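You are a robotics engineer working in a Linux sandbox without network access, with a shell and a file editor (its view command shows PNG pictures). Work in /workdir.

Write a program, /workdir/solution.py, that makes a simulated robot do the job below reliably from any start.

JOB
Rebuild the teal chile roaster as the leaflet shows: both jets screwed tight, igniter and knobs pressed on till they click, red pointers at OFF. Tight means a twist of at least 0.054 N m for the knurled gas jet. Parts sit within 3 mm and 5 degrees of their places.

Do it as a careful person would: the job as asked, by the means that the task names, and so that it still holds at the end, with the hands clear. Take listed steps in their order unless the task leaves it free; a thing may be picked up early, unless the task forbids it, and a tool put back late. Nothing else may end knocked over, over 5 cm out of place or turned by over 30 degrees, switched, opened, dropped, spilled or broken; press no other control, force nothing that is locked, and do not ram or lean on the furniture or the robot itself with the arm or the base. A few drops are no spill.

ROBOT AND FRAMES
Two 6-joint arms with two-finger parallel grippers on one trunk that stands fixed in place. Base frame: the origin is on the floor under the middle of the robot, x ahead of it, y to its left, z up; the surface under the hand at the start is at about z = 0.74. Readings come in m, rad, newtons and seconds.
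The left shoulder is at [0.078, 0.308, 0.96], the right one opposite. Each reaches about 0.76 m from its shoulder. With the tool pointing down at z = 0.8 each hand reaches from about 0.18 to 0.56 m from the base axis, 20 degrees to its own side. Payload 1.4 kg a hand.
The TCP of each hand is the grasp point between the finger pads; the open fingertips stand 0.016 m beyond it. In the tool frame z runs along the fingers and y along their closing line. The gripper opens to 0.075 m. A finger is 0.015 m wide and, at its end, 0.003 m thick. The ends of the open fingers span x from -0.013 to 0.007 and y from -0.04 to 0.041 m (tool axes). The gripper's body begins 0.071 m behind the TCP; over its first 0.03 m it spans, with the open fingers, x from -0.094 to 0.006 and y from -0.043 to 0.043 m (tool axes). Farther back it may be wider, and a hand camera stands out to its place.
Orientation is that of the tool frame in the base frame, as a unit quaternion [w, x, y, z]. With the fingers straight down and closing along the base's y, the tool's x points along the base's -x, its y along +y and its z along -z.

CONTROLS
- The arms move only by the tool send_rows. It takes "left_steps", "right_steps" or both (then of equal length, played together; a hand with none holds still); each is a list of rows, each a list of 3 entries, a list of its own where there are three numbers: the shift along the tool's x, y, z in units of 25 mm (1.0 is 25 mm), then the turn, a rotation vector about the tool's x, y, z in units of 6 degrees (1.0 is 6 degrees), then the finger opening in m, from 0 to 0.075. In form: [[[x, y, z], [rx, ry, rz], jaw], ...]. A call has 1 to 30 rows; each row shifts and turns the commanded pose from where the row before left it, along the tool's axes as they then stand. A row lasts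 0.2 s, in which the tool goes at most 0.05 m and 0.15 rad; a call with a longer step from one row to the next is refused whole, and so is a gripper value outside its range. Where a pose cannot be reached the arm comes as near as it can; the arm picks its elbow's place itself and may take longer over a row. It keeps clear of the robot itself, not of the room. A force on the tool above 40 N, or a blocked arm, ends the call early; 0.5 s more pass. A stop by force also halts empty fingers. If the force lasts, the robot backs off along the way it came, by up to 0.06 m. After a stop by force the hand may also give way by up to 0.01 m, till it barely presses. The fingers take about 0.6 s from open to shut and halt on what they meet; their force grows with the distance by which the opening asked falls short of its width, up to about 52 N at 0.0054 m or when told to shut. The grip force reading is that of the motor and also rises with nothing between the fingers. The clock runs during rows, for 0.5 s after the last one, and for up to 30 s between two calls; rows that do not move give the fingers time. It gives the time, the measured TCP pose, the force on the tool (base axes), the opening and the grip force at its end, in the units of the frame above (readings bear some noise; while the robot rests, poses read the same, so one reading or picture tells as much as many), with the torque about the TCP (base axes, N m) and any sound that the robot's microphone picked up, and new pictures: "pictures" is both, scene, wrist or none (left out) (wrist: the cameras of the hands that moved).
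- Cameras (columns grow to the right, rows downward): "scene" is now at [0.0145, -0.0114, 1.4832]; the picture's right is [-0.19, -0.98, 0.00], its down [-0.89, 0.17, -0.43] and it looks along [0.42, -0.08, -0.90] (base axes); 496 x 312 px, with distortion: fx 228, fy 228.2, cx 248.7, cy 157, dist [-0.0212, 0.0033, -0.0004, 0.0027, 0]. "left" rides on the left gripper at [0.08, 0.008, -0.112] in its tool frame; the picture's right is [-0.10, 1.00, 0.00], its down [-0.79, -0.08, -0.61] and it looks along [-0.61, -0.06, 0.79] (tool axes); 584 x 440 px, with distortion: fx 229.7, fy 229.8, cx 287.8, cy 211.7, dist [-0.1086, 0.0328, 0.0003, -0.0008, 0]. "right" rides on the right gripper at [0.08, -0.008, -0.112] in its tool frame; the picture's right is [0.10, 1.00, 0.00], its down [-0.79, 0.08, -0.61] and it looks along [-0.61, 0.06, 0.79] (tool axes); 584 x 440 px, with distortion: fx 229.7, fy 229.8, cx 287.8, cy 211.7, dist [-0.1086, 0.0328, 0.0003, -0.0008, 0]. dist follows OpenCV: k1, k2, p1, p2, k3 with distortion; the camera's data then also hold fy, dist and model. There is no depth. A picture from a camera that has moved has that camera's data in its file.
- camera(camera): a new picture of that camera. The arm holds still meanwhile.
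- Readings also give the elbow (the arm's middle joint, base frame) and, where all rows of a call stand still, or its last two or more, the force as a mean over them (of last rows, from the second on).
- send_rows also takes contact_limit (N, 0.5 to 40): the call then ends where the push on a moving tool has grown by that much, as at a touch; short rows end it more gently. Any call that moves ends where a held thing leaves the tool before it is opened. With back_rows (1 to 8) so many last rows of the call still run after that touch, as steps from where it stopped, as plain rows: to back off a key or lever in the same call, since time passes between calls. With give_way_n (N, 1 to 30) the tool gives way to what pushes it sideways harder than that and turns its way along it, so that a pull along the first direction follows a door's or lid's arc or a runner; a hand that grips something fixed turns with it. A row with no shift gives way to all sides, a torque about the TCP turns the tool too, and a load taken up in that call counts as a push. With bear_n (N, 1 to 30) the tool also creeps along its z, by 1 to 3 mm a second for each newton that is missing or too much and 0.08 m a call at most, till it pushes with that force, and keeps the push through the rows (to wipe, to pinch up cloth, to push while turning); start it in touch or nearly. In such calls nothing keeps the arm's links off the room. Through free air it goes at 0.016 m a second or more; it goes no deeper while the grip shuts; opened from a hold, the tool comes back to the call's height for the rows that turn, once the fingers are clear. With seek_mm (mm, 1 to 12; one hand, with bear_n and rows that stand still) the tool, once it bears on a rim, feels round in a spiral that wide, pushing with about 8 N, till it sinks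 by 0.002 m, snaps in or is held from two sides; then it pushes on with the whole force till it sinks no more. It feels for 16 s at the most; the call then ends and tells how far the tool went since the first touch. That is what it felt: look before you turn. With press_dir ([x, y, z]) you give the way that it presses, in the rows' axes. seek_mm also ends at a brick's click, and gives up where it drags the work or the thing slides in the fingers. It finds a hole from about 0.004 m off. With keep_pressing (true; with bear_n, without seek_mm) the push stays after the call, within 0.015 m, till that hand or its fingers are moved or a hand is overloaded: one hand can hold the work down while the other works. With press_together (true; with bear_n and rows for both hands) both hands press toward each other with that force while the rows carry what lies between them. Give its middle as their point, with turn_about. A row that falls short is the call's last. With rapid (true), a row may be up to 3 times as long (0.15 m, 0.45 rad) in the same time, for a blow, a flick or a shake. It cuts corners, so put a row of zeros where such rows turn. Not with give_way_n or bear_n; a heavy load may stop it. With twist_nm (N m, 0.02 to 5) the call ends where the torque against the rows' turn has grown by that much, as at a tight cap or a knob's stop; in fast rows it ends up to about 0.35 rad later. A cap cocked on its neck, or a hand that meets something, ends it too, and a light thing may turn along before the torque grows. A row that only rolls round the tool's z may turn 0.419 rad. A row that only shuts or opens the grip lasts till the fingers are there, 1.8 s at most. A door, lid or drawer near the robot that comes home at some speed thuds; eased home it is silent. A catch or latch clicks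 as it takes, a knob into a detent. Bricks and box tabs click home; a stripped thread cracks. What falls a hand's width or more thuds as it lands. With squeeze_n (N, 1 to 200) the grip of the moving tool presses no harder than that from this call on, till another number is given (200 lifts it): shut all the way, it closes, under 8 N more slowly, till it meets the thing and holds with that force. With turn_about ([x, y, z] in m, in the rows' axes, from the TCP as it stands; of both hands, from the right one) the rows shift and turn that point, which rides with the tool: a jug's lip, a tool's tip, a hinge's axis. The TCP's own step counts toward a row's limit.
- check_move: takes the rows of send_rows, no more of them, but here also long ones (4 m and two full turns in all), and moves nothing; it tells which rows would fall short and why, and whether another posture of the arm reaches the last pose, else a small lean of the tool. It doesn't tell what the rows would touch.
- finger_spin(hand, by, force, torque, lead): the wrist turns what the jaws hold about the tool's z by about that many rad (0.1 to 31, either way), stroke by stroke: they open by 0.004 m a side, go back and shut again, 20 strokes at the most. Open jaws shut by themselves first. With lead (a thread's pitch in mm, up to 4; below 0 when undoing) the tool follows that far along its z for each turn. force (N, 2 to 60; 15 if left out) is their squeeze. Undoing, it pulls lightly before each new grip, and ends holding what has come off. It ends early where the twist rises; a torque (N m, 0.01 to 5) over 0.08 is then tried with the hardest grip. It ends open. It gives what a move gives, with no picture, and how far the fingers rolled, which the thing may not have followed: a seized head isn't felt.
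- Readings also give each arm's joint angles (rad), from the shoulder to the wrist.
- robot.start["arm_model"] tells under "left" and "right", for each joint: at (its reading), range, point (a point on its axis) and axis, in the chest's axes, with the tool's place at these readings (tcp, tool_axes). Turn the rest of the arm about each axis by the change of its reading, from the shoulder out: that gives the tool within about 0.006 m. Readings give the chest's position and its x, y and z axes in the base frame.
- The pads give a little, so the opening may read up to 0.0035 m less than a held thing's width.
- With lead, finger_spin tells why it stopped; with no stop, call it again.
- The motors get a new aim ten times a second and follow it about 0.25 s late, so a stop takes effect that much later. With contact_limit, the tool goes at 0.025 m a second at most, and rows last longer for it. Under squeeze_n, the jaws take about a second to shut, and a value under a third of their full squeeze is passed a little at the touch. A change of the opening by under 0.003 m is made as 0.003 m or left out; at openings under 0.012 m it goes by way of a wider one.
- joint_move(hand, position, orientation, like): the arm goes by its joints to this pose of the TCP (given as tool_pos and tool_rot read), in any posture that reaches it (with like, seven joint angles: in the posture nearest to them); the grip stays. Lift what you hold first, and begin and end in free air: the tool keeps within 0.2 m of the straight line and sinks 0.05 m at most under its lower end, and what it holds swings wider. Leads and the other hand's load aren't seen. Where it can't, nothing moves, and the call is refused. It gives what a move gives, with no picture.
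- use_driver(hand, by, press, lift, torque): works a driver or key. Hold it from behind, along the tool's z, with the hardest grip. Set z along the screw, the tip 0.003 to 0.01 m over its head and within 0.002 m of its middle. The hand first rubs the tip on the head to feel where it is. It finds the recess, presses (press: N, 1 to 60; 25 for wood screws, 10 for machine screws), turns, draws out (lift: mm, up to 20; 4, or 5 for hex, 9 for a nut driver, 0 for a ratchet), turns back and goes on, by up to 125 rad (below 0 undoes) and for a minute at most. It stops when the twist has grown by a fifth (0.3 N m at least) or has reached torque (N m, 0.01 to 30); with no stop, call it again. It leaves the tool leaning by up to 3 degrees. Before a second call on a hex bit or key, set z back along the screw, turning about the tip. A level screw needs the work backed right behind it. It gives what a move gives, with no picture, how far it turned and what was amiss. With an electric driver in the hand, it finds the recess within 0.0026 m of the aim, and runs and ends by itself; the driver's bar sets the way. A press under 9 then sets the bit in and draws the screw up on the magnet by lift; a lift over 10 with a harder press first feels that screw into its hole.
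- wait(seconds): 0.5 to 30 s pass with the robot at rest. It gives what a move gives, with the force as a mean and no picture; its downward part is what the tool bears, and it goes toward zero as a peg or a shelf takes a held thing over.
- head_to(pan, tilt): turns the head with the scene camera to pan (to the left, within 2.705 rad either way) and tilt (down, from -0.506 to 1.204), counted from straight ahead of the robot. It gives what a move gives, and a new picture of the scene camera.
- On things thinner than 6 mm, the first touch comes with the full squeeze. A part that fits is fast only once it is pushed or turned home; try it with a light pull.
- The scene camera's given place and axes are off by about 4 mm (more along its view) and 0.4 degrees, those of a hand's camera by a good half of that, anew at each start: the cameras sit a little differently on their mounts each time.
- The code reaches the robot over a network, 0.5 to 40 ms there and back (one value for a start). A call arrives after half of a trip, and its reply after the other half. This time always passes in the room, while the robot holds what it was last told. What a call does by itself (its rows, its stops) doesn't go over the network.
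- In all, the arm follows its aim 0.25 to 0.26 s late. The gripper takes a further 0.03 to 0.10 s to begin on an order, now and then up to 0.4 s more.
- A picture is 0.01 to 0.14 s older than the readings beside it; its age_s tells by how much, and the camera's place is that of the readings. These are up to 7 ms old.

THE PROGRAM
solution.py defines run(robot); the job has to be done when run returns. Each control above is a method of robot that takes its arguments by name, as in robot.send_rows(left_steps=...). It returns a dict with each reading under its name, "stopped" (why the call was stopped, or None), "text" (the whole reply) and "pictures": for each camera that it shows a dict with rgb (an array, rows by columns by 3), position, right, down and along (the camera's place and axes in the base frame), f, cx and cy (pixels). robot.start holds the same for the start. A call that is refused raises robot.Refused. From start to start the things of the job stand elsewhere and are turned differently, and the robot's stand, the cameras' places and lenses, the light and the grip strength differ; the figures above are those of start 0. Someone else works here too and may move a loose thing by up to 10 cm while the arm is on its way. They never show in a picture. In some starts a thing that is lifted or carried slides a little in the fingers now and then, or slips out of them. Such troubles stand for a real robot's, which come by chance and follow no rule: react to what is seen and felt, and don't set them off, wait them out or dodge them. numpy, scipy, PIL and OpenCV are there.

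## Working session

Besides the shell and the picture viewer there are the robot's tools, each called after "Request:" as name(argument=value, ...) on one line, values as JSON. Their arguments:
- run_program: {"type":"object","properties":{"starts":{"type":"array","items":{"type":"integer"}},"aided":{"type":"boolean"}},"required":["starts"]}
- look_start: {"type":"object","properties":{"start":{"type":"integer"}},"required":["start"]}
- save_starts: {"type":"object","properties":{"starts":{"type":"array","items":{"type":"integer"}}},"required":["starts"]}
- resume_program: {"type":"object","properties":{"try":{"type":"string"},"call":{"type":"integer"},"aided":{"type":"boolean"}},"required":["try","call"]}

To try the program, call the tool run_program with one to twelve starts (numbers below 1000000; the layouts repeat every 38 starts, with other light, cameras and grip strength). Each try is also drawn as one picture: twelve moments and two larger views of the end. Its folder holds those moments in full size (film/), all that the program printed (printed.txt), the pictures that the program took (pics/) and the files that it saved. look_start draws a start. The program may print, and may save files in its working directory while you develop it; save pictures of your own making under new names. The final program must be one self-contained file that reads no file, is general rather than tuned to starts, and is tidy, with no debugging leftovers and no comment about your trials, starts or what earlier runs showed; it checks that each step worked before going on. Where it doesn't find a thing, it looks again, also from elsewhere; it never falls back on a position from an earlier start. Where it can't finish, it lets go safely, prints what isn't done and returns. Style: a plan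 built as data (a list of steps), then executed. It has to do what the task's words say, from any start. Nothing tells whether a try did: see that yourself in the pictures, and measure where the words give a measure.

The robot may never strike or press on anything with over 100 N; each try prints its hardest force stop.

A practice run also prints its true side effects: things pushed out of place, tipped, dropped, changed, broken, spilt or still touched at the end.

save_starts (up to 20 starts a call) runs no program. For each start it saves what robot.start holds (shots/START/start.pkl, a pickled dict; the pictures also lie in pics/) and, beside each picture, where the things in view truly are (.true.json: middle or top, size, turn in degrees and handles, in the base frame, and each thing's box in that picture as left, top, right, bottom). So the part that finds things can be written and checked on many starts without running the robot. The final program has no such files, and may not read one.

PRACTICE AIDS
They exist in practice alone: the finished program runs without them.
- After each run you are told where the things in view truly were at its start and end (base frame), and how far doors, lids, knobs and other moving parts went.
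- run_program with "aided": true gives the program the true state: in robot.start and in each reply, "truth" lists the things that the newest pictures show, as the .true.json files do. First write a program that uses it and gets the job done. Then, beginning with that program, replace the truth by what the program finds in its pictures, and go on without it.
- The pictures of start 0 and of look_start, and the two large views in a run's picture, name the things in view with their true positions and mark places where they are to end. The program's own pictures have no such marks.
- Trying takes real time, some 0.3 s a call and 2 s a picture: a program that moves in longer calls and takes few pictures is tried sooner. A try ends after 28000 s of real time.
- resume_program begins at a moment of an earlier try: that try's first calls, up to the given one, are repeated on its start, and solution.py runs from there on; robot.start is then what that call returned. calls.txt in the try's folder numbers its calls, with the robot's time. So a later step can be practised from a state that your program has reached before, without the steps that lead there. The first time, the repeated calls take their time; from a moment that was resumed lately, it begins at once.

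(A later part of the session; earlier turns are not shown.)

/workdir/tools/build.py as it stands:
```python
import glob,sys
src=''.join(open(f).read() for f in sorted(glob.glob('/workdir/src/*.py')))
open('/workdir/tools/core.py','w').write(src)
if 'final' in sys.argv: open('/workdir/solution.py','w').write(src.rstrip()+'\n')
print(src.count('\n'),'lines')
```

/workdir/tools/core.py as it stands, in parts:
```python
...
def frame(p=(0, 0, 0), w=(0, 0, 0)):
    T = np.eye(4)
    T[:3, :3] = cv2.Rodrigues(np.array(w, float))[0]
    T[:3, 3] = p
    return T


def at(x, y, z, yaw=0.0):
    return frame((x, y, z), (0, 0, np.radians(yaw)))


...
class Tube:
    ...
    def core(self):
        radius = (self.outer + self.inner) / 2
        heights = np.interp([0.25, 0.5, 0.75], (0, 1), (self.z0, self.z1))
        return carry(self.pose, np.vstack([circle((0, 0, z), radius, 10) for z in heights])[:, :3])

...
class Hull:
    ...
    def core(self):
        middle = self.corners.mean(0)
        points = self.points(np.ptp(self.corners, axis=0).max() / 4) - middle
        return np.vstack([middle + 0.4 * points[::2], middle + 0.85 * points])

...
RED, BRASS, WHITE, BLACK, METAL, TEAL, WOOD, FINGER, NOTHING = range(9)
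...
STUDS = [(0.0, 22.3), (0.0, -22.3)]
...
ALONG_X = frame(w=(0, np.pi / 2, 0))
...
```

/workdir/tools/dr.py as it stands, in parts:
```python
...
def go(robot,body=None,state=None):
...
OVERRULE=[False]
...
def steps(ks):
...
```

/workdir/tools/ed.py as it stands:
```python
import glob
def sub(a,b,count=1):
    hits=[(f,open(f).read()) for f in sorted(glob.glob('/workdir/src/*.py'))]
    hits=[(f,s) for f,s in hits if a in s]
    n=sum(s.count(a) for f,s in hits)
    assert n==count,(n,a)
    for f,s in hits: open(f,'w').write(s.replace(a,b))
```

View /workdir/v/a.png

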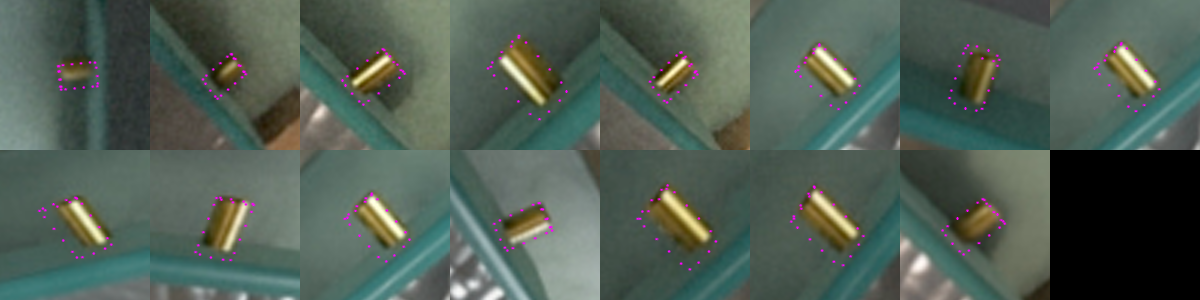

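```bash
cd /workdir/tools; cat > /tmp/e4.py <<'E'
from ed import sub
sub('ALONG_X = frame(w=(0, np.pi / 2, 0))\n','')
sub('''def points_on(shape, step):''','''ALONG_X = frame(w=(0, np.pi / 2, 0))    # the pose of a tube that lies along x


def points_on(shape, step):''')
sub('''                + [Tube(BRASS, 3, 0, 9, pose=at(*p, 0)) for p in STUDS]
''','''                + [Tube(BRASS, 5.5, 110, 130, pose=at(0, -70, -29) @ ALONG_X)]
                + [Tube(BRASS, 3, 0, 9, pose=at(*p, 0)) for p in STUDS]
''')
E
PYTHONPATH=. python /tmp/e4.py && python build.py; cat > /workdir/tools/h_full.py <<'E'
import sys; sys.path.insert(0,'/workdir/tools')
from dr import *
def run(robot):
    core.PATIENCE=6; OVERRULE[0]=False; CAP[0]=420
    go(robot,steps(range(15)))
E
cp h_full.py ../solution.py
```

```text
2221 lines
```

Request:
run_program(starts=[10,11,12,22,23,27,32,33,24,30,35,37], aided=true)

```text
start 10: the program ran to its end; ended at 2224 s after 1269 calls; force stops 0; side effects: none; picture: runs/049_start10/film.png
truly, at the start (base frame, m): chile roaster middle [0.557, -0.011, 0.779], turned -87.0 degrees; burner body middle [0.685, 0.221, 0.767], turned 107.0 degrees; large flame ring middle [0.647, 0.367, 0.753], turned -90.0 degrees; large flame cover middle [0.498, 0.365, 0.752], turned -90.0 degrees; small flame ring middle [0.556, 0.175, 0.753], turned 86.0 degrees; small flame cover middle [0.53, 0.255, 0.753], turned -90.0 degrees; pan support middle [0.464, -0.285, 0.784], turned -180.0 degrees; pan support middle [0.464, -0.325, 0.784], turned -180.0 degrees; pan support middle [0.464, -0.365, 0.784], turned -180.0 degrees; pan support middle [0.464, -0.405, 0.784], turned -180.0 degrees; roasting screen middle [0.622, -0.3,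 0.758], turned -90.0 degrees; knurled gas jet middle [0.422, -0.185, 0.77], turned -90.0 degrees; knurled gas jet middle [0.468, -0.185, 0.77], turned -90.0 degrees; spark igniter middle [0.5, -0.247, 0.746], turned 75.0 degrees; gas knob middle [0.425, 0.178, 0.76], turned 12.0 degrees; gas knob middle [0.396, 0.258, 0.757], turned -39.0 degrees
truly, at the end (base frame, m): chile roaster middle [0.328, -0.011, 0.779], turned -92.0 degrees; burner body middle [0.351, -0.011, 0.822], turned 89.0 degrees; large flame ring middle [0.351, -0.012, 0.831], turned -94.0 degrees; large flame cover middle [0.35, -0.011, 0.838], turned -94.0 degrees; small flame cover middle [0.351, -0.011, 0.851], turned 29.0 degrees; pan support middle [0.464, -0.295, 0.784], turned 178.0 degrees; pan support middle [0.295, 0.048, 0.839], turned 133.0 degrees; pan support middle [0.406, -0.071, 0.839], turned -47.0 degrees; pan support middle [0.409, 0.044, 0.839], turned 43.0 degrees; roasting screen middle [0.63, -0.3, 0.758], turned -92.0 degrees; spark igniter middle [0.276, -0.009, 0.817], turned -87.0 degrees; gas knob middle [0.211, -0.062, 0.816], turned -91.0 degrees; gas knob middle [0.182, 0.36, 0.754], turned 16.0 degrees; mill spindle middle [0.445, 0.498, 0.838], turned -90.0 degrees; crank washer middle [0.445, 0.548, 0.778], turned -90.0 degrees; spindle block middle [0.445, 0.52, 0.758], turned -90.0 degrees

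start 11: the program ran to its end; ended at 2426 s after 1272 calls; force stops 0; side effects: none; picture: runs/049_start11/film.png
truly, at the start (base frame, m): chile roaster middle [0.568, -0.013, 0.779], turned -88.0 degrees; burner body middle [0.647, 0.221, 0.767], turned -90.0 degrees; large flame ring middle [0.63, 0.349, 0.753], turned -91.0 degrees; large flame cover middle [0.454, 0.371, 0.752], turned -87.0 degrees; small flame ring middle [0.53, 0.183, 0.753], turned -90.0 degrees; small flame cover middle [0.546, 0.245, 0.753], turned -173.0 degrees; pan support middle [0.464, -0.285, 0.784], turned -180.0 degrees; pan support middle [0.464, -0.325, 0.784], turned -180.0 degrees; pan support middle [0.464, -0.365, 0.784], turned -180.0 degrees; pan support middle [0.464, -0.405, 0.784], turned -180.0 degrees; roasting screen middle [0.626, -0.401, 0.758], turned 89.0 degrees; knurled gas jet middle [0.422, -0.185, 0.77], turned -90.0 degrees; knurled gas jet middle [0.468, -0.185, 0.77], turned -90.0 degrees; spark igniter middle [0.389, -0.229, 0.746], turned 139.0 degrees; gas knob middle [0.469, 0.174, 0.76], turned -133.0 degrees; gas knob middle [0.477, 0.26, 0.76], turned -178.0 degrees
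truly, at the end (base frame, m): chile roaster middle [0.328, -0.011, 0.779], turned -91.0 degrees; burner body middle [0.35, -0.01, 0.822], turned -90.0 degrees; large flame ring middle [0.35, -0.011, 0.831], turned -93.0 degrees; large flame cover middle [0.349, -0.011, 0.838], turned -179.0 degrees; small flame cover middle [0.351, -0.01, 0.851], turned -9.0 degrees; pan support middle [0.407, 0.045, 0.839], turned 44.0 degrees; pan support middle [0.293, 0.047, 0.839], turned 134.0 degrees; pan support middle [0.408, -0.068, 0.84], turned -46.0 degrees; pan support middle [0.464, -0.405, 0.784], turned 180.0 degrees; roasting screen middle [0.29, -0.075, 0.851], turned 149.0 degrees; gas knob middle [0.212, 0.045, 0.816], turned -91.0 degrees; gas knob middle [0.211, -0.065, 0.816], turned -91.0 degrees; mill spindle middle [0.445, 0.498, 0.838], turned -90.0 degrees; crank washer middle [0.445, 0.548, 0.778], turned -90.0 degrees; spindle block middle [0.445, 0.52, 0.758], turned -90.0 degrees; parts stand middle [0.445, -0.294, 0.751], turned -90.0 degrees

start 12: the program ran to its end; ended at 2034 s after 1107 calls; force stops 0; side effects: none; picture: runs/049_start12/film.png
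truly, at the start (base frame, m): chile roaster middle [0.573, -0.05, 0.779], turned -90.0 degrees; burner body middle [0.714, 0.18, 0.767], turned -4.0 degrees; large flame ring middle [0.647, 0.317, 0.753], turned -90.0 degrees; large flame cover middle [0.498, 0.315, 0.752], turned -90.0 degrees; small flame ring middle [0.53, 0.133, 0.753], turned -90.0 degrees; small flame cover middle [0.53, 0.205, 0.753], turned -90.0 degrees; pan support middle [0.464, -0.335, 0.784], turned -180.0 degrees; pan support middle [0.464, -0.375, 0.784], turned -180.0 degrees; pan support middle [0.464, -0.415, 0.784], turned -180.0 degrees; pan support middle [0.464, -0.455, 0.784], turned -180.0 degrees; roasting screen middle [0.623, -0.334, 0.758], turned -90.0 degrees; knurled gas jet middle [0.422, -0.235, 0.77], turned -90.0 degrees; knurled gas jet middle [0.468, -0.235, 0.77], turned -90.0 degrees; spark igniter middle [0.497, -0.293, 0.746], turned 75.0 degrees; gas knob middle [0.4, 0.128, 0.758], turned 127.0 degrees; gas knob middle [0.445, 0.209, 0.76], turned -125.0 degrees
truly, at the end (base frame, m): chile roaster middle [0.327, -0.044, 0.779], turned -99.0 degrees; burner body middle [0.349, -0.048, 0.822], turned -98.0 degrees; large flame cover middle [0.348, -0.049, 0.838], turned -146.0 degrees; small flame ring middle [0.349, -0.048, 0.843], turned 21.0 degrees; small flame cover middle [0.348, -0.049, 0.851], turned -128.0 degrees; pan support middle [0.396, -0.113, 0.839], turned -55.0 degrees; pan support middle [0.301, 0.018, 0.839], turned 126.0 degrees; pan support middle [0.282, -0.095, 0.839], turned -144.0 degrees; pan support middle [0.414, 0.0, 0.839], turned 36.0 degrees; roasting screen middle [0.343, -0.082, 0.888], turned -100.0 degrees;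 spark igniter middle [0.275, -0.035, 0.817], turned -7.0 degrees; gas knob middle [0.203, -0.079, 0.816], turned -100.0 degrees; gas knob middle [0.221, 0.029, 0.816], turned -99.0 degrees; mill spindle middle [0.445, 0.448, 0.838], turned -90.0 degrees; crank washer middle [0.445, 0.498, 0.778], turned -90.0 degrees; spindle block middle [0.445, 0.47, 0.758], turned -90.0 degrees

start 22: the program ran to its end; ended at 1883 s after 1036 calls; force stops 0; side effects: none; picture: runs/049_start22/film.png
truly, at the start (base frame, m): chile roaster middle [0.589, -0.053, 0.779], turned -88.0 degrees; burner body middle [0.734, 0.174, 0.767], turned -98.0 degrees; large flame ring middle [0.697, 0.317, 0.753], turned -90.0 degrees; large flame cover middle [0.464, 0.328, 0.752], turned 109.0 degrees; small flame ring middle [0.433, 0.203, 0.747], turned -166.0 degrees; small flame cover middle [0.587, 0.257, 0.753], turned -60.0 degrees; pan support middle [0.514, -0.335, 0.784], turned -180.0 degrees; pan support middle [0.514, -0.375, 0.784], turned -180.0 degrees; pan support middle [0.514, -0.415, 0.784], turned -180.0 degrees; pan support middle [0.514, -0.455, 0.784], turned -180.0 degrees; roasting screen middle [0.672, -0.35, 0.758], turned -90.0 degrees; knurled gas jet middle [0.472, -0.235, 0.77], turned -90.0 degrees; knurled gas jet middle [0.518, -0.235, 0.77], turned -90.0 degrees; spark igniter middle [0.495, -0.285, 0.769], turned -90.0 degrees; gas knob middle [0.478, 0.14, 0.76], turned -28.0 degrees; gas knob middle [0.599, 0.188, 0.76], turned 9.0 degrees
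truly, at the end (base frame, m): chile roaster middle [0.326, -0.046, 0.779], turned -98.0 degrees; burner body middle [0.347, -0.049, 0.822], turned -97.0 degrees; large flame cover middle [0.346, -0.05, 0.838], turned 10.0 degrees; small flame cover middle [0.348, -0.048, 0.851], turned -67.0 degrees; pan support middle [0.397, -0.114, 0.839], turned -53.0 degrees; pan support middle [0.299, 0.015, 0.839], turned 127.0 degrees; pan support middle [0.412, 0.0, 0.839], turned 37.0 degrees; pan support middle [0.283, -0.098, 0.839], turned -143.0 degrees; roasting screen middle [0.677, -0.341, 0.758], turned -90.0 degrees; spark igniter middle [0.274, -0.039, 0.817], turned -100.0 degrees; gas knob middle [0.218, 0.024, 0.816], turned -97.0 degrees; gas knob middle [0.203, -0.085, 0.816], turned -98.0 degrees; mill spindle middle [0.495, 0.448, 0.838], turned -90.0 degrees; crank washer middle [0.495, 0.498, 0.778], turned -90.0 degrees; spindle block middle [0.495, 0.47, 0.758], turned -90.0 degrees; parts stand middle [0.494, -0.344, 0.751], turned -90.0 degrees

start 23: the program ran to its end; ended at 1891 s after 1041 calls; force stops 0; side effects: none; picture: runs/049_start23/film.png
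truly, at the start (base frame, m): chile roaster middle [0.61, -0.107, 0.779], turned 88.0 degrees; burner body middle [0.699, 0.112, 0.767], turned -90.0 degrees; large flame ring middle [0.699, 0.258, 0.753], turned -90.0 degrees; large flame cover middle [0.55, 0.256, 0.752], turned -90.0 degrees; small flame ring middle [0.582, 0.074, 0.753], turned -90.0 degrees; small flame cover middle [0.556, 0.136, 0.753], turned 163.0 degrees; pan support middle [0.517, -0.438, 0.784], turned -177.0 degrees; pan support middle [0.518, -0.477, 0.784], turned -177.0 degrees; pan support middle [0.52, -0.517, 0.784], turned -177.0 degrees; roasting screen middle [0.672, -0.4, 0.758], turned -90.0 degrees; knurled gas jet middle [0.469, -0.299, 0.77], turned -87.0 degrees; knurled gas jet middle [0.515, -0.297, 0.77], turned -87.0 degrees; spark igniter middle [0.435, -0.371, 0.746], turned 143.0 degrees; gas knob middle [0.468, 0.106, 0.76], turned -135.0 degrees; gas knob middle [0.389, 0.183, 0.754], turned 137.0 degrees; mill spindle middle [0.495, 0.398, 0.838], turned -90.0 degrees
truly, at the end (base frame, m): chile roaster middle [0.341, -0.106, 0.779], turned 89.0 degrees; burner body middle [0.319, -0.106, 0.822], turned -91.0 degrees; large flame ring middle [0.319, -0.105, 0.831], turned 149.0 degrees; large flame cover middle [0.319, -0.105, 0.838], turned -151.0 degrees; small flame ring middle [0.319, -0.106, 0.843], turned -150.0 degrees; small flame cover middle [0.319, -0.107, 0.851], turned 102.0 degrees; pan support middle [0.261, -0.163, 0.839], turned -135.0 degrees; pan support middle [0.263, -0.047, 0.839], turned 134.0 degrees; pan support middle [0.376, -0.164, 0.839], turned -46.0 degrees; pan support middle [0.378, -0.049, 0.839], turned 44.0 degrees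; roasting screen middle [0.321, -0.07, 0.888], turned 86.0 degrees; gas knob middle [0.458, -0.052, 0.816], turned 90.0 degrees; gas knob middle [0.457, -0.162, 0.816], turned 89.0 degrees; mill spindle middle [0.495, 0.398, 0.838], turned -90.0 degrees; crank washer middle [0.495, 0.448, 0.778], turned -90.0 degrees; spindle block middle [0.495, 0.42, 0.758], turned -90.0 degrees

start 27: the program ran to its end; ended at 2095 s after 1130 calls; force stops 0; side effects: none; picture: runs/049_start27/film.png
truly, at the start (base frame, m): chile roaster middle [0.541, 0.047, 0.779], turned -96.0 degrees; burner body middle [0.647, 0.271, 0.767], turned -90.0 degrees; large flame ring middle [0.647, 0.417, 0.753], turned -90.0 degrees; large flame cover middle [0.498, 0.415, 0.752], turned -90.0 degrees; small flame cover middle [0.53, 0.305, 0.753], turned -90.0 degrees; pan support middle [0.464, -0.235, 0.784], turned -180.0 degrees; pan support middle [0.464, -0.275, 0.784], turned -180.0 degrees; pan support middle [0.464, -0.315, 0.784], turned -180.0 degrees; pan support middle [0.464, -0.355, 0.784], turned -180.0 degrees; roasting screen middle [0.622, -0.25, 0.758], turned -90.0 degrees; knurled gas jet middle [0.422, -0.135, 0.77], turned -90.0 degrees; knurled gas jet middle [0.468, -0.135, 0.77], turned -90.0 degrees; spark igniter middle [0.504, -0.165, 0.746], turned -133.0 degrees; gas knob middle [0.445, 0.237, 0.76], turned -65.0 degrees; gas knob middle [0.445, 0.309, 0.76], turned -125.0 degrees; parts stand middle [0.445, -0.245, 0.751], turned -90.0 degrees
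truly, at the end (base frame, m): chile roaster middle [0.34, 0.045, 0.779], turned -91.0 degrees; burner body middle [0.362, 0.045, 0.822], turned -92.0 degrees; large flame ring middle [0.362, 0.045, 0.831], turned -94.0 degrees; large flame cover middle [0.361, 0.044, 0.838], turned -94.0 degrees; small flame cover middle [0.362, 0.045, 0.851], turned -92.0 degrees; pan support middle [0.304, -0.011, 0.839], turned -136.0 degrees; pan support middle [0.306, 0.104, 0.839], turned 134.0 degrees; pan support middle [0.421, 0.101, 0.839], turned 44.0 degrees; pan support middle [0.419, -0.014, 0.839], turned -47.0 degrees; roasting screen middle [0.622, -0.247, 0.758], turned -93.0 degrees; spark igniter middle [0.504, -0.165, 0.746], turned -133.0 degrees; gas knob middle [0.223, -0.007, 0.816], turned -92.0 degrees; gas knob middle [0.226, 0.103, 0.816], turned -92.0 degrees; mill spindle middle [0.445, 0.548, 0.838], turned -90.0 degrees; crank washer middle [0.445, 0.598, 0.778], turned -90.0 degrees; spindle block middle [0.445, 0.57, 0.758], turned -90.0 degrees

start 32: the program ran to its end; ended at 2329 s after 1288 calls; force stops 0; side effects: none; picture: runs/049_start32/film.png
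truly, at the start (base frame, m): chile roaster middle [0.573, 0.05, 0.779], turned -90.0 degrees; burner body middle [0.657, 0.265, 0.767], turned 25.0 degrees; large flame ring middle [0.7, 0.423, 0.753], turned -176.0 degrees; large flame cover middle [0.498, 0.415, 0.752], turned -90.0 degrees; small flame ring middle [0.391, 0.395, 0.75], turned -7.0 degrees; small flame cover middle [0.515, 0.288, 0.753], turned -142.0 degrees; pan support middle [0.464, -0.235, 0.784], turned -180.0 degrees; pan support middle [0.464, -0.275, 0.784], turned -180.0 degrees; pan support middle [0.464, -0.315, 0.784], turned -180.0 degrees; pan support middle [0.464, -0.355, 0.784], turned -180.0 degrees; roasting screen middle [0.622, -0.25, 0.758], turned -90.0 degrees; knurled gas jet middle [0.422, -0.135, 0.77], turned -90.0 degrees; knurled gas jet middle [0.468, -0.135, 0.77], turned -90.0 degrees; spark igniter middle [0.497, -0.199, 0.746], turned -96.0 degrees; gas knob middle [0.39, 0.254, 0.754], turned 118.0 degrees; gas knob middle [0.353, 0.321, 0.754], turned -77.0 degrees
truly, at the end (base frame, m): chile roaster middle [0.324, 0.043, 0.779], turned -82.0 degrees; burner body middle [0.346, 0.045, 0.822], turned -80.0 degrees; large flame cover middle [0.345, 0.045, 0.838], turned -87.0 degrees; small flame cover middle [0.345, 0.045, 0.851], turned -15.0 degrees; pan support middle [0.464, -0.235, 0.784], turned -180.0 degrees; pan support middle [0.281, 0.095, 0.839], turned 143.0 degrees; pan support middle [0.464, -0.314, 0.784], turned -179.0 degrees; pan support middle [0.412, -0.002, 0.84], turned -37.0 degrees; roasting screen middle [0.316, -0.078, 0.84], turned -114.0 degrees; gas knob middle [0.217, -0.027, 0.816], turned -82.0 degrees; gas knob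 middle [0.202, 0.082, 0.816], turned -82.0 degrees; mill spindle middle [0.445, 0.548, 0.838], turned -90.0 degrees; crank washer middle [0.445, 0.598, 0.778], turned -90.0 degrees; spindle block middle [0.445, 0.57, 0.758], turned -90.0 degrees; parts stand middle [0.445, -0.245, 0.751], turned -90.0 degrees; nylon bush middle [0.505, 0.652, 0.752], turned -90.0 degrees

start 33: the program ran to its end; ended at 2039 s after 1096 calls; force stops 0; side effects: none; picture: runs/049_start33/film.png
truly, at the start (base frame, m): chile roaster middle [0.515, 0.013, 0.779], turned 91.0 degrees; burner body middle [0.647, 0.221, 0.767], turned -90.0 degrees; large flame ring middle [0.698, 0.366, 0.753], turned -14.0 degrees; large flame cover middle [0.538, 0.367, 0.752], turned -100.0 degrees; small flame ring middle [0.53, 0.183, 0.753], turned -90.0 degrees; small flame cover middle [0.53, 0.255, 0.753], turned -90.0 degrees; pan support middle [0.466, -0.295, 0.784], turned -177.0 degrees; pan support middle [0.469, -0.335, 0.784], turned -177.0 degrees; pan support middle [0.471, -0.375, 0.784], turned -177.0 degrees; pan support middle [0.473, -0.415, 0.784], turned -177.0 degrees; roasting screen middle [0.622, -0.3, 0.758], turned -90.0 degrees; knurled gas jet middle [0.419, -0.198, 0.77], turned -87.0 degrees; knurled gas jet middle [0.465, -0.195, 0.77], turned -87.0 degrees; spark igniter middle [0.5, -0.23, 0.746], turned 133.0 degrees; gas knob middle [0.445, 0.187, 0.76], turned -65.0 degrees; gas knob middle [0.435, 0.271, 0.76], turned -92.0 degrees
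truly, at the end (base frame, m): chile roaster middle [0.35, 0.013, 0.779], turned 90.0 degrees; burner body middle [0.329, 0.013, 0.822], turned -89.0 degrees; large flame cover middle [0.329, 0.012, 0.838], turned -161.0 degrees; small flame ring middle [0.329, 0.013, 0.843], turned 89.0 degrees; small flame cover middle [0.328, 0.013, 0.851], turned 165.0 degrees; pan support middle [0.271, 0.07, 0.839], turned 135.0 degrees; pan support middle [0.27, -0.044, 0.839], turned -135.0 degrees; pan support middle [0.385, -0.044, 0.839], turned -45.0 degrees; pan support middle [0.385, 0.07, 0.839], turned 45.0 degrees; roasting screen middle [0.329, 0.049, 0.888], turned 90.0 degrees; gas knob middle [0.466, 0.068, 0.816], turned 90.0 degrees; gas knob middle [0.466, -0.042, 0.816], turned 90.0 degrees; mill spindle middle [0.445, 0.498, 0.838], turned -90.0 degrees; crank washer middle [0.445, 0.548, 0.778], turned -90.0 degrees; spindle block middle [0.445, 0.52, 0.758], turned -90.0 degrees; parts stand middle [0.447, -0.306, 0.751], turned -87.0 degrees

start 24: the program ran to its end; ended at 169 s after 103 calls; force stops 0; side effects: none; picture: runs/049_start24/film.png
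truly, at the start (base frame, m): chile roaster middle [0.554, -0.101, 0.779], turned -87.0 degrees; burner body middle [0.647, 0.121, 0.767], turned -90.0 degrees; large flame ring middle [0.647, 0.267, 0.753], turned -90.0 degrees; large flame cover middle [0.498, 0.265, 0.752], turned -90.0 degrees; small flame ring middle [0.342, 0.259, 0.747], turned -54.0 degrees; small flame cover middle [0.53, 0.155, 0.753], turned -90.0 degrees; pan support middle [0.468, -0.38, 0.784], turned 178.0 degrees; pan support middle [0.467, -0.42, 0.784], turned 178.0 degrees; pan support middle [0.466, -0.46, 0.784], turned 178.0 degrees; pan support middle [0.464, -0.5, 0.784], turned 178.0 degrees; roasting screen middle [0.623, -0.398, 0.758], turned -91.0 degrees; knurled gas jet middle [0.429, -0.279, 0.77], turned -92.0 degrees; knurled gas jet middle [0.475, -0.28, 0.77], turned -92.0 degrees; spark igniter middle [0.4, -0.307, 0.746], turned -110.0 degrees; gas knob middle [0.485, 0.078, 0.76], turned -69.0 degrees; gas knob middle [0.445, 0.159, 0.76], turned -125.0 degrees
truly, at the end (base frame, m): chile roaster middle [0.458, -0.1, 0.779], turned -86.0 degrees; burner body middle [0.647, 0.121, 0.767], turned -90.0 degrees; large flame ring middle [0.647, 0.267, 0.753], turned -90.0 degrees; large flame cover middle [0.498, 0.265, 0.752], turned -90.0 degrees; small flame ring middle [0.342, 0.259, 0.747], turned -54.0 degrees; small flame cover middle [0.53, 0.155, 0.753], turned -90.0 degrees; pan support middle [0.468, -0.38, 0.784], turned 178.0 degrees; pan support middle [0.467, -0.42, 0.784], turned 178.0 degrees; pan support middle [0.466, -0.46, 0.784], turned 178.0 degrees; pan support middle [0.464, -0.5, 0.784], turned 178.0 degrees; roasting screen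 middle [0.623, -0.398, 0.758], turned -91.0 degrees; knurled gas jet middle [0.429, -0.279, 0.77], turned -92.0 degrees; knurled gas jet middle [0.475, -0.28, 0.77], turned -92.0 degrees; spark igniter middle [0.4, -0.307, 0.746], turned -110.0 degrees; gas knob middle [0.485, 0.078, 0.76], turned -69.0 degrees; gas knob middle [0.445, 0.159, 0.76], turned -125.0 degrees
Traceback (most recent call last):
  File "/workdir/tools/dr.py", line 83, in go
    if body: body(B(REC[0]))
             ~~~~^^^^^^^^^^^
  File "/workdir/tools/dr.py", line 111, in body
    for work in (get_bearings,bring_roaster,Bench.survey_parts): core.persist(b,work)
                                                                 ~~~~~~~~~~~~^^^^^^^^
  File "/workdir/tools/dr.py", line 80, in logged
    say('=====',work.__name__,*[s.name for s in a],'real %.0f cpu %.0f'%(time.time()-T0,time.process_time())); DEADLINE[0]=REC[0].t+CAP[0] if CAP[0] else 1e9; return persist(bench,work,*a)
                                                                                                                                                                      ~~~~~~~^^^^^^^^^^^^^^^
  File "/workdir/tools/core.py", line 2195, in persist
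    raise Trouble(str(trouble))
core.Trouble: the roaster was not where it had been

start 30: the program ran to its end; ended at 2120 s after 1176 calls; force stops 0; side effects: none; picture: runs/049_start30/film.png
truly, at the start (base frame, m): chile roaster middle [0.569, -0.001, 0.779], turned -91.0 degrees; burner body middle [0.647, 0.221, 0.767], turned -90.0 degrees; large flame ring middle [0.647, 0.367, 0.753], turned -90.0 degrees; large flame cover middle [0.498, 0.365, 0.752], turned -90.0 degrees; small flame ring middle [0.53, 0.183, 0.753], turned -90.0 degrees; small flame cover middle [0.53, 0.255, 0.753], turned -90.0 degrees; pan support middle [0.464, -0.285, 0.784], turned -180.0 degrees; pan support middle [0.464, -0.325, 0.784], turned -180.0 degrees; pan support middle [0.464, -0.365, 0.784], turned -180.0 degrees; pan support middle [0.464, -0.405, 0.784], turned -180.0 degrees; roasting screen middle [0.623, -0.3, 0.758], turned -90.0 degrees; knurled gas jet middle [0.422, -0.185, 0.77], turned -90.0 degrees; knurled gas jet middle [0.468, -0.185, 0.77], turned -90.0 degrees; spark igniter middle [0.445, -0.235, 0.769], turned -90.0 degrees; gas knob middle [0.445, 0.187, 0.76], turned -65.0 degrees; gas knob middle [0.347, 0.296, 0.754], turned 75.0 degrees
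truly, at the end (base frame, m): chile roaster middle [0.319, 0.004, 0.779], turned -95.0 degrees; burner body middle [0.34, 0.003, 0.822], turned -94.0 degrees; large flame ring middle [0.341, 0.004, 0.831], turned 175.0 degrees; large flame cover middle [0.34, 0.003, 0.838], turned -96.0 degrees; small flame ring middle [0.34, 0.004, 0.843], turned -92.0 degrees; small flame cover middle [0.341, 0.004, 0.851], turned 26.0 degrees; pan support middle [0.395, -0.058, 0.84], turned -50.0 degrees; pan support middle [0.289, 0.065, 0.839], turned 132.0 degrees; pan support middle [0.464, -0.364, 0.784], turned 180.0 degrees; pan support middle [0.464, -0.405, 0.784], turned 180.0 degrees; roasting screen middle [0.288, -0.105, 0.842], turned -124.0 degrees; gas knob middle [0.208, 0.069, 0.816], turned -94.0 degrees; gas knob middle [0.199, -0.041, 0.816], turned -95.0 degrees; mill spindle middle [0.445, 0.498, 0.838], turned -90.0 degrees; crank washer middle [0.445, 0.548, 0.778], turned -90.0 degrees; spindle block middle [0.445, 0.52, 0.758], turned -90.0 degrees

start 35: the program ran to its end; ended at 2710 s after 1405 calls; force stops 0; side effects: none; picture: runs/049_start35/film.png
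truly, at the start (base frame, m): chile roaster middle [0.608, -0.057, 0.779], turned -90.0 degrees; burner body middle [0.766, 0.17, 0.767], turned -144.0 degrees; large flame ring middle [0.697, 0.317, 0.753], turned -90.0 degrees; large flame cover middle [0.548, 0.315, 0.752], turned -90.0 degrees; small flame ring middle [0.598, 0.128, 0.753], turned -108.0 degrees; small flame cover middle [0.392, 0.236, 0.747], turned -14.0 degrees; pan support middle [0.514, -0.335, 0.784], turned -180.0 degrees; pan support middle [0.514, -0.375, 0.784], turned -180.0 degrees; pan support middle [0.514, -0.415, 0.784], turned -180.0 degrees; pan support middle [0.514, -0.455, 0.784], turned -180.0 degrees; roasting screen middle [0.661, -0.363, 0.758], turned -90.0 degrees; knurled gas jet middle [0.472, -0.235, 0.77], turned -90.0 degrees; gas knob middle [0.495, 0.137, 0.76], turned -65.0 degrees; gas knob middle [0.523, 0.216, 0.76], turned -34.0 degrees; mill spindle middle [0.495, 0.448, 0.838], turned -90.0 degrees; crank washer middle [0.495, 0.498, 0.778], turned -90.0 degrees
truly, at the end (base frame, m): chile roaster middle [0.325, -0.046, 0.779], turned -99.0 degrees; burner body middle [0.347, -0.051, 0.822], turned 81.0 degrees; large flame cover middle [0.348, -0.052, 0.838], turned -145.0 degrees; small flame ring middle [0.359, -0.057, 0.842], turned -115.0 degrees; small flame cover middle [0.332, -0.046, 0.847], turned -154.0 degrees; pan support middle [0.413, -0.003, 0.84], turned 36.0 degrees; pan support middle [0.395, -0.115, 0.839], turned -54.0 degrees; pan support middle [0.3, 0.016, 0.84], turned 126.0 degrees; pan support middle [0.281, -0.096, 0.84], turned -144.0 degrees; roasting screen middle [0.281, -0.06, 0.895], turned -121.0 degrees;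 knurled gas jet middle [0.509, -0.2, 0.747], turned 0.0 degrees; gas knob middle [0.219, 0.025, 0.816], turned -99.0 degrees; gas knob middle [0.202, -0.083, 0.816], turned -99.0 degrees; mill spindle middle [0.495, 0.448, 0.838], turned -90.0 degrees; crank washer middle [0.495, 0.498, 0.778], turned -90.0 degrees; spindle block middle [0.495, 0.47, 0.758], turned -90.0 degrees

start 37: the program ran to its end; ended at 1834 s after 1056 calls; force stops 0; side effects: none; picture: runs/049_start37/film.png
truly, at the start (base frame, m): chile roaster middle [0.573, 0.0, 0.779], turned -90.0 degrees; burner body middle [0.681, 0.211, 0.767], turned 71.0 degrees; large flame ring middle [0.647, 0.367, 0.753], turned -90.0 degrees; large flame cover middle [0.498, 0.365, 0.752], turned -90.0 degrees; small flame ring middle [0.36, 0.324, 0.747], turned 103.0 degrees; small flame cover middle [0.53, 0.255, 0.753], turned -90.0 degrees; pan support middle [0.466, -0.281, 0.784], turned 180.0 degrees; pan support middle [0.465, -0.321, 0.784], turned 180.0 degrees; pan support middle [0.465, -0.361, 0.784], turned 180.0 degrees; pan support middle [0.465, -0.401, 0.784], turned 180.0 degrees; roasting screen middle [0.624, -0.288, 0.758], turned -90.0 degrees; knurled gas jet middle [0.424, -0.181, 0.77], turned -90.0 degrees; knurled gas jet middle [0.47, -0.181, 0.77], turned -90.0 degrees; spark igniter middle [0.447, -0.231, 0.769], turned -90.0 degrees; gas knob middle [0.386, 0.177, 0.754], turned 165.0 degrees; gas knob middle [0.445, 0.259, 0.76], turned -125.0 degrees
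truly, at the end (base frame, m): chile roaster middle [0.333, -0.006, 0.779], turned -83.0 degrees; burner body middle [0.354, -0.004, 0.822], turned 95.0 degrees; large flame cover middle [0.355, -0.003, 0.838], turned -85.0 degrees; small flame ring middle [0.355, -0.004, 0.843], turned 142.0 degrees; small flame cover middle [0.355, -0.003, 0.851], turned 67.0 degrees; pan support middle [0.418, -0.054, 0.839], turned -38.0 degrees; pan support middle [0.404, 0.06, 0.839], turned 52.0 degrees; pan support middle [0.291, 0.047, 0.839], turned 142.0 degrees; pan support middle [0.304, -0.067, 0.839], turned -128.0 degrees; roasting screen middle [0.358, -0.038, 0.888], turned -80.0 degrees; spark igniter middle [0.281, -0.012, 0.817], turned -85.0 degrees; gas knob middle [0.224, -0.075, 0.816], turned -83.0 degrees; gas knob middle [0.211, 0.035, 0.816], turned -83.0 degrees; mill spindle middle [0.445, 0.498, 0.838], turned -90.0 degrees; crank washer middle [0.445, 0.548, 0.778], turned -90.0 degrees; spindle block middle [0.445, 0.52, 0.758], turned -90.0 degrees
```

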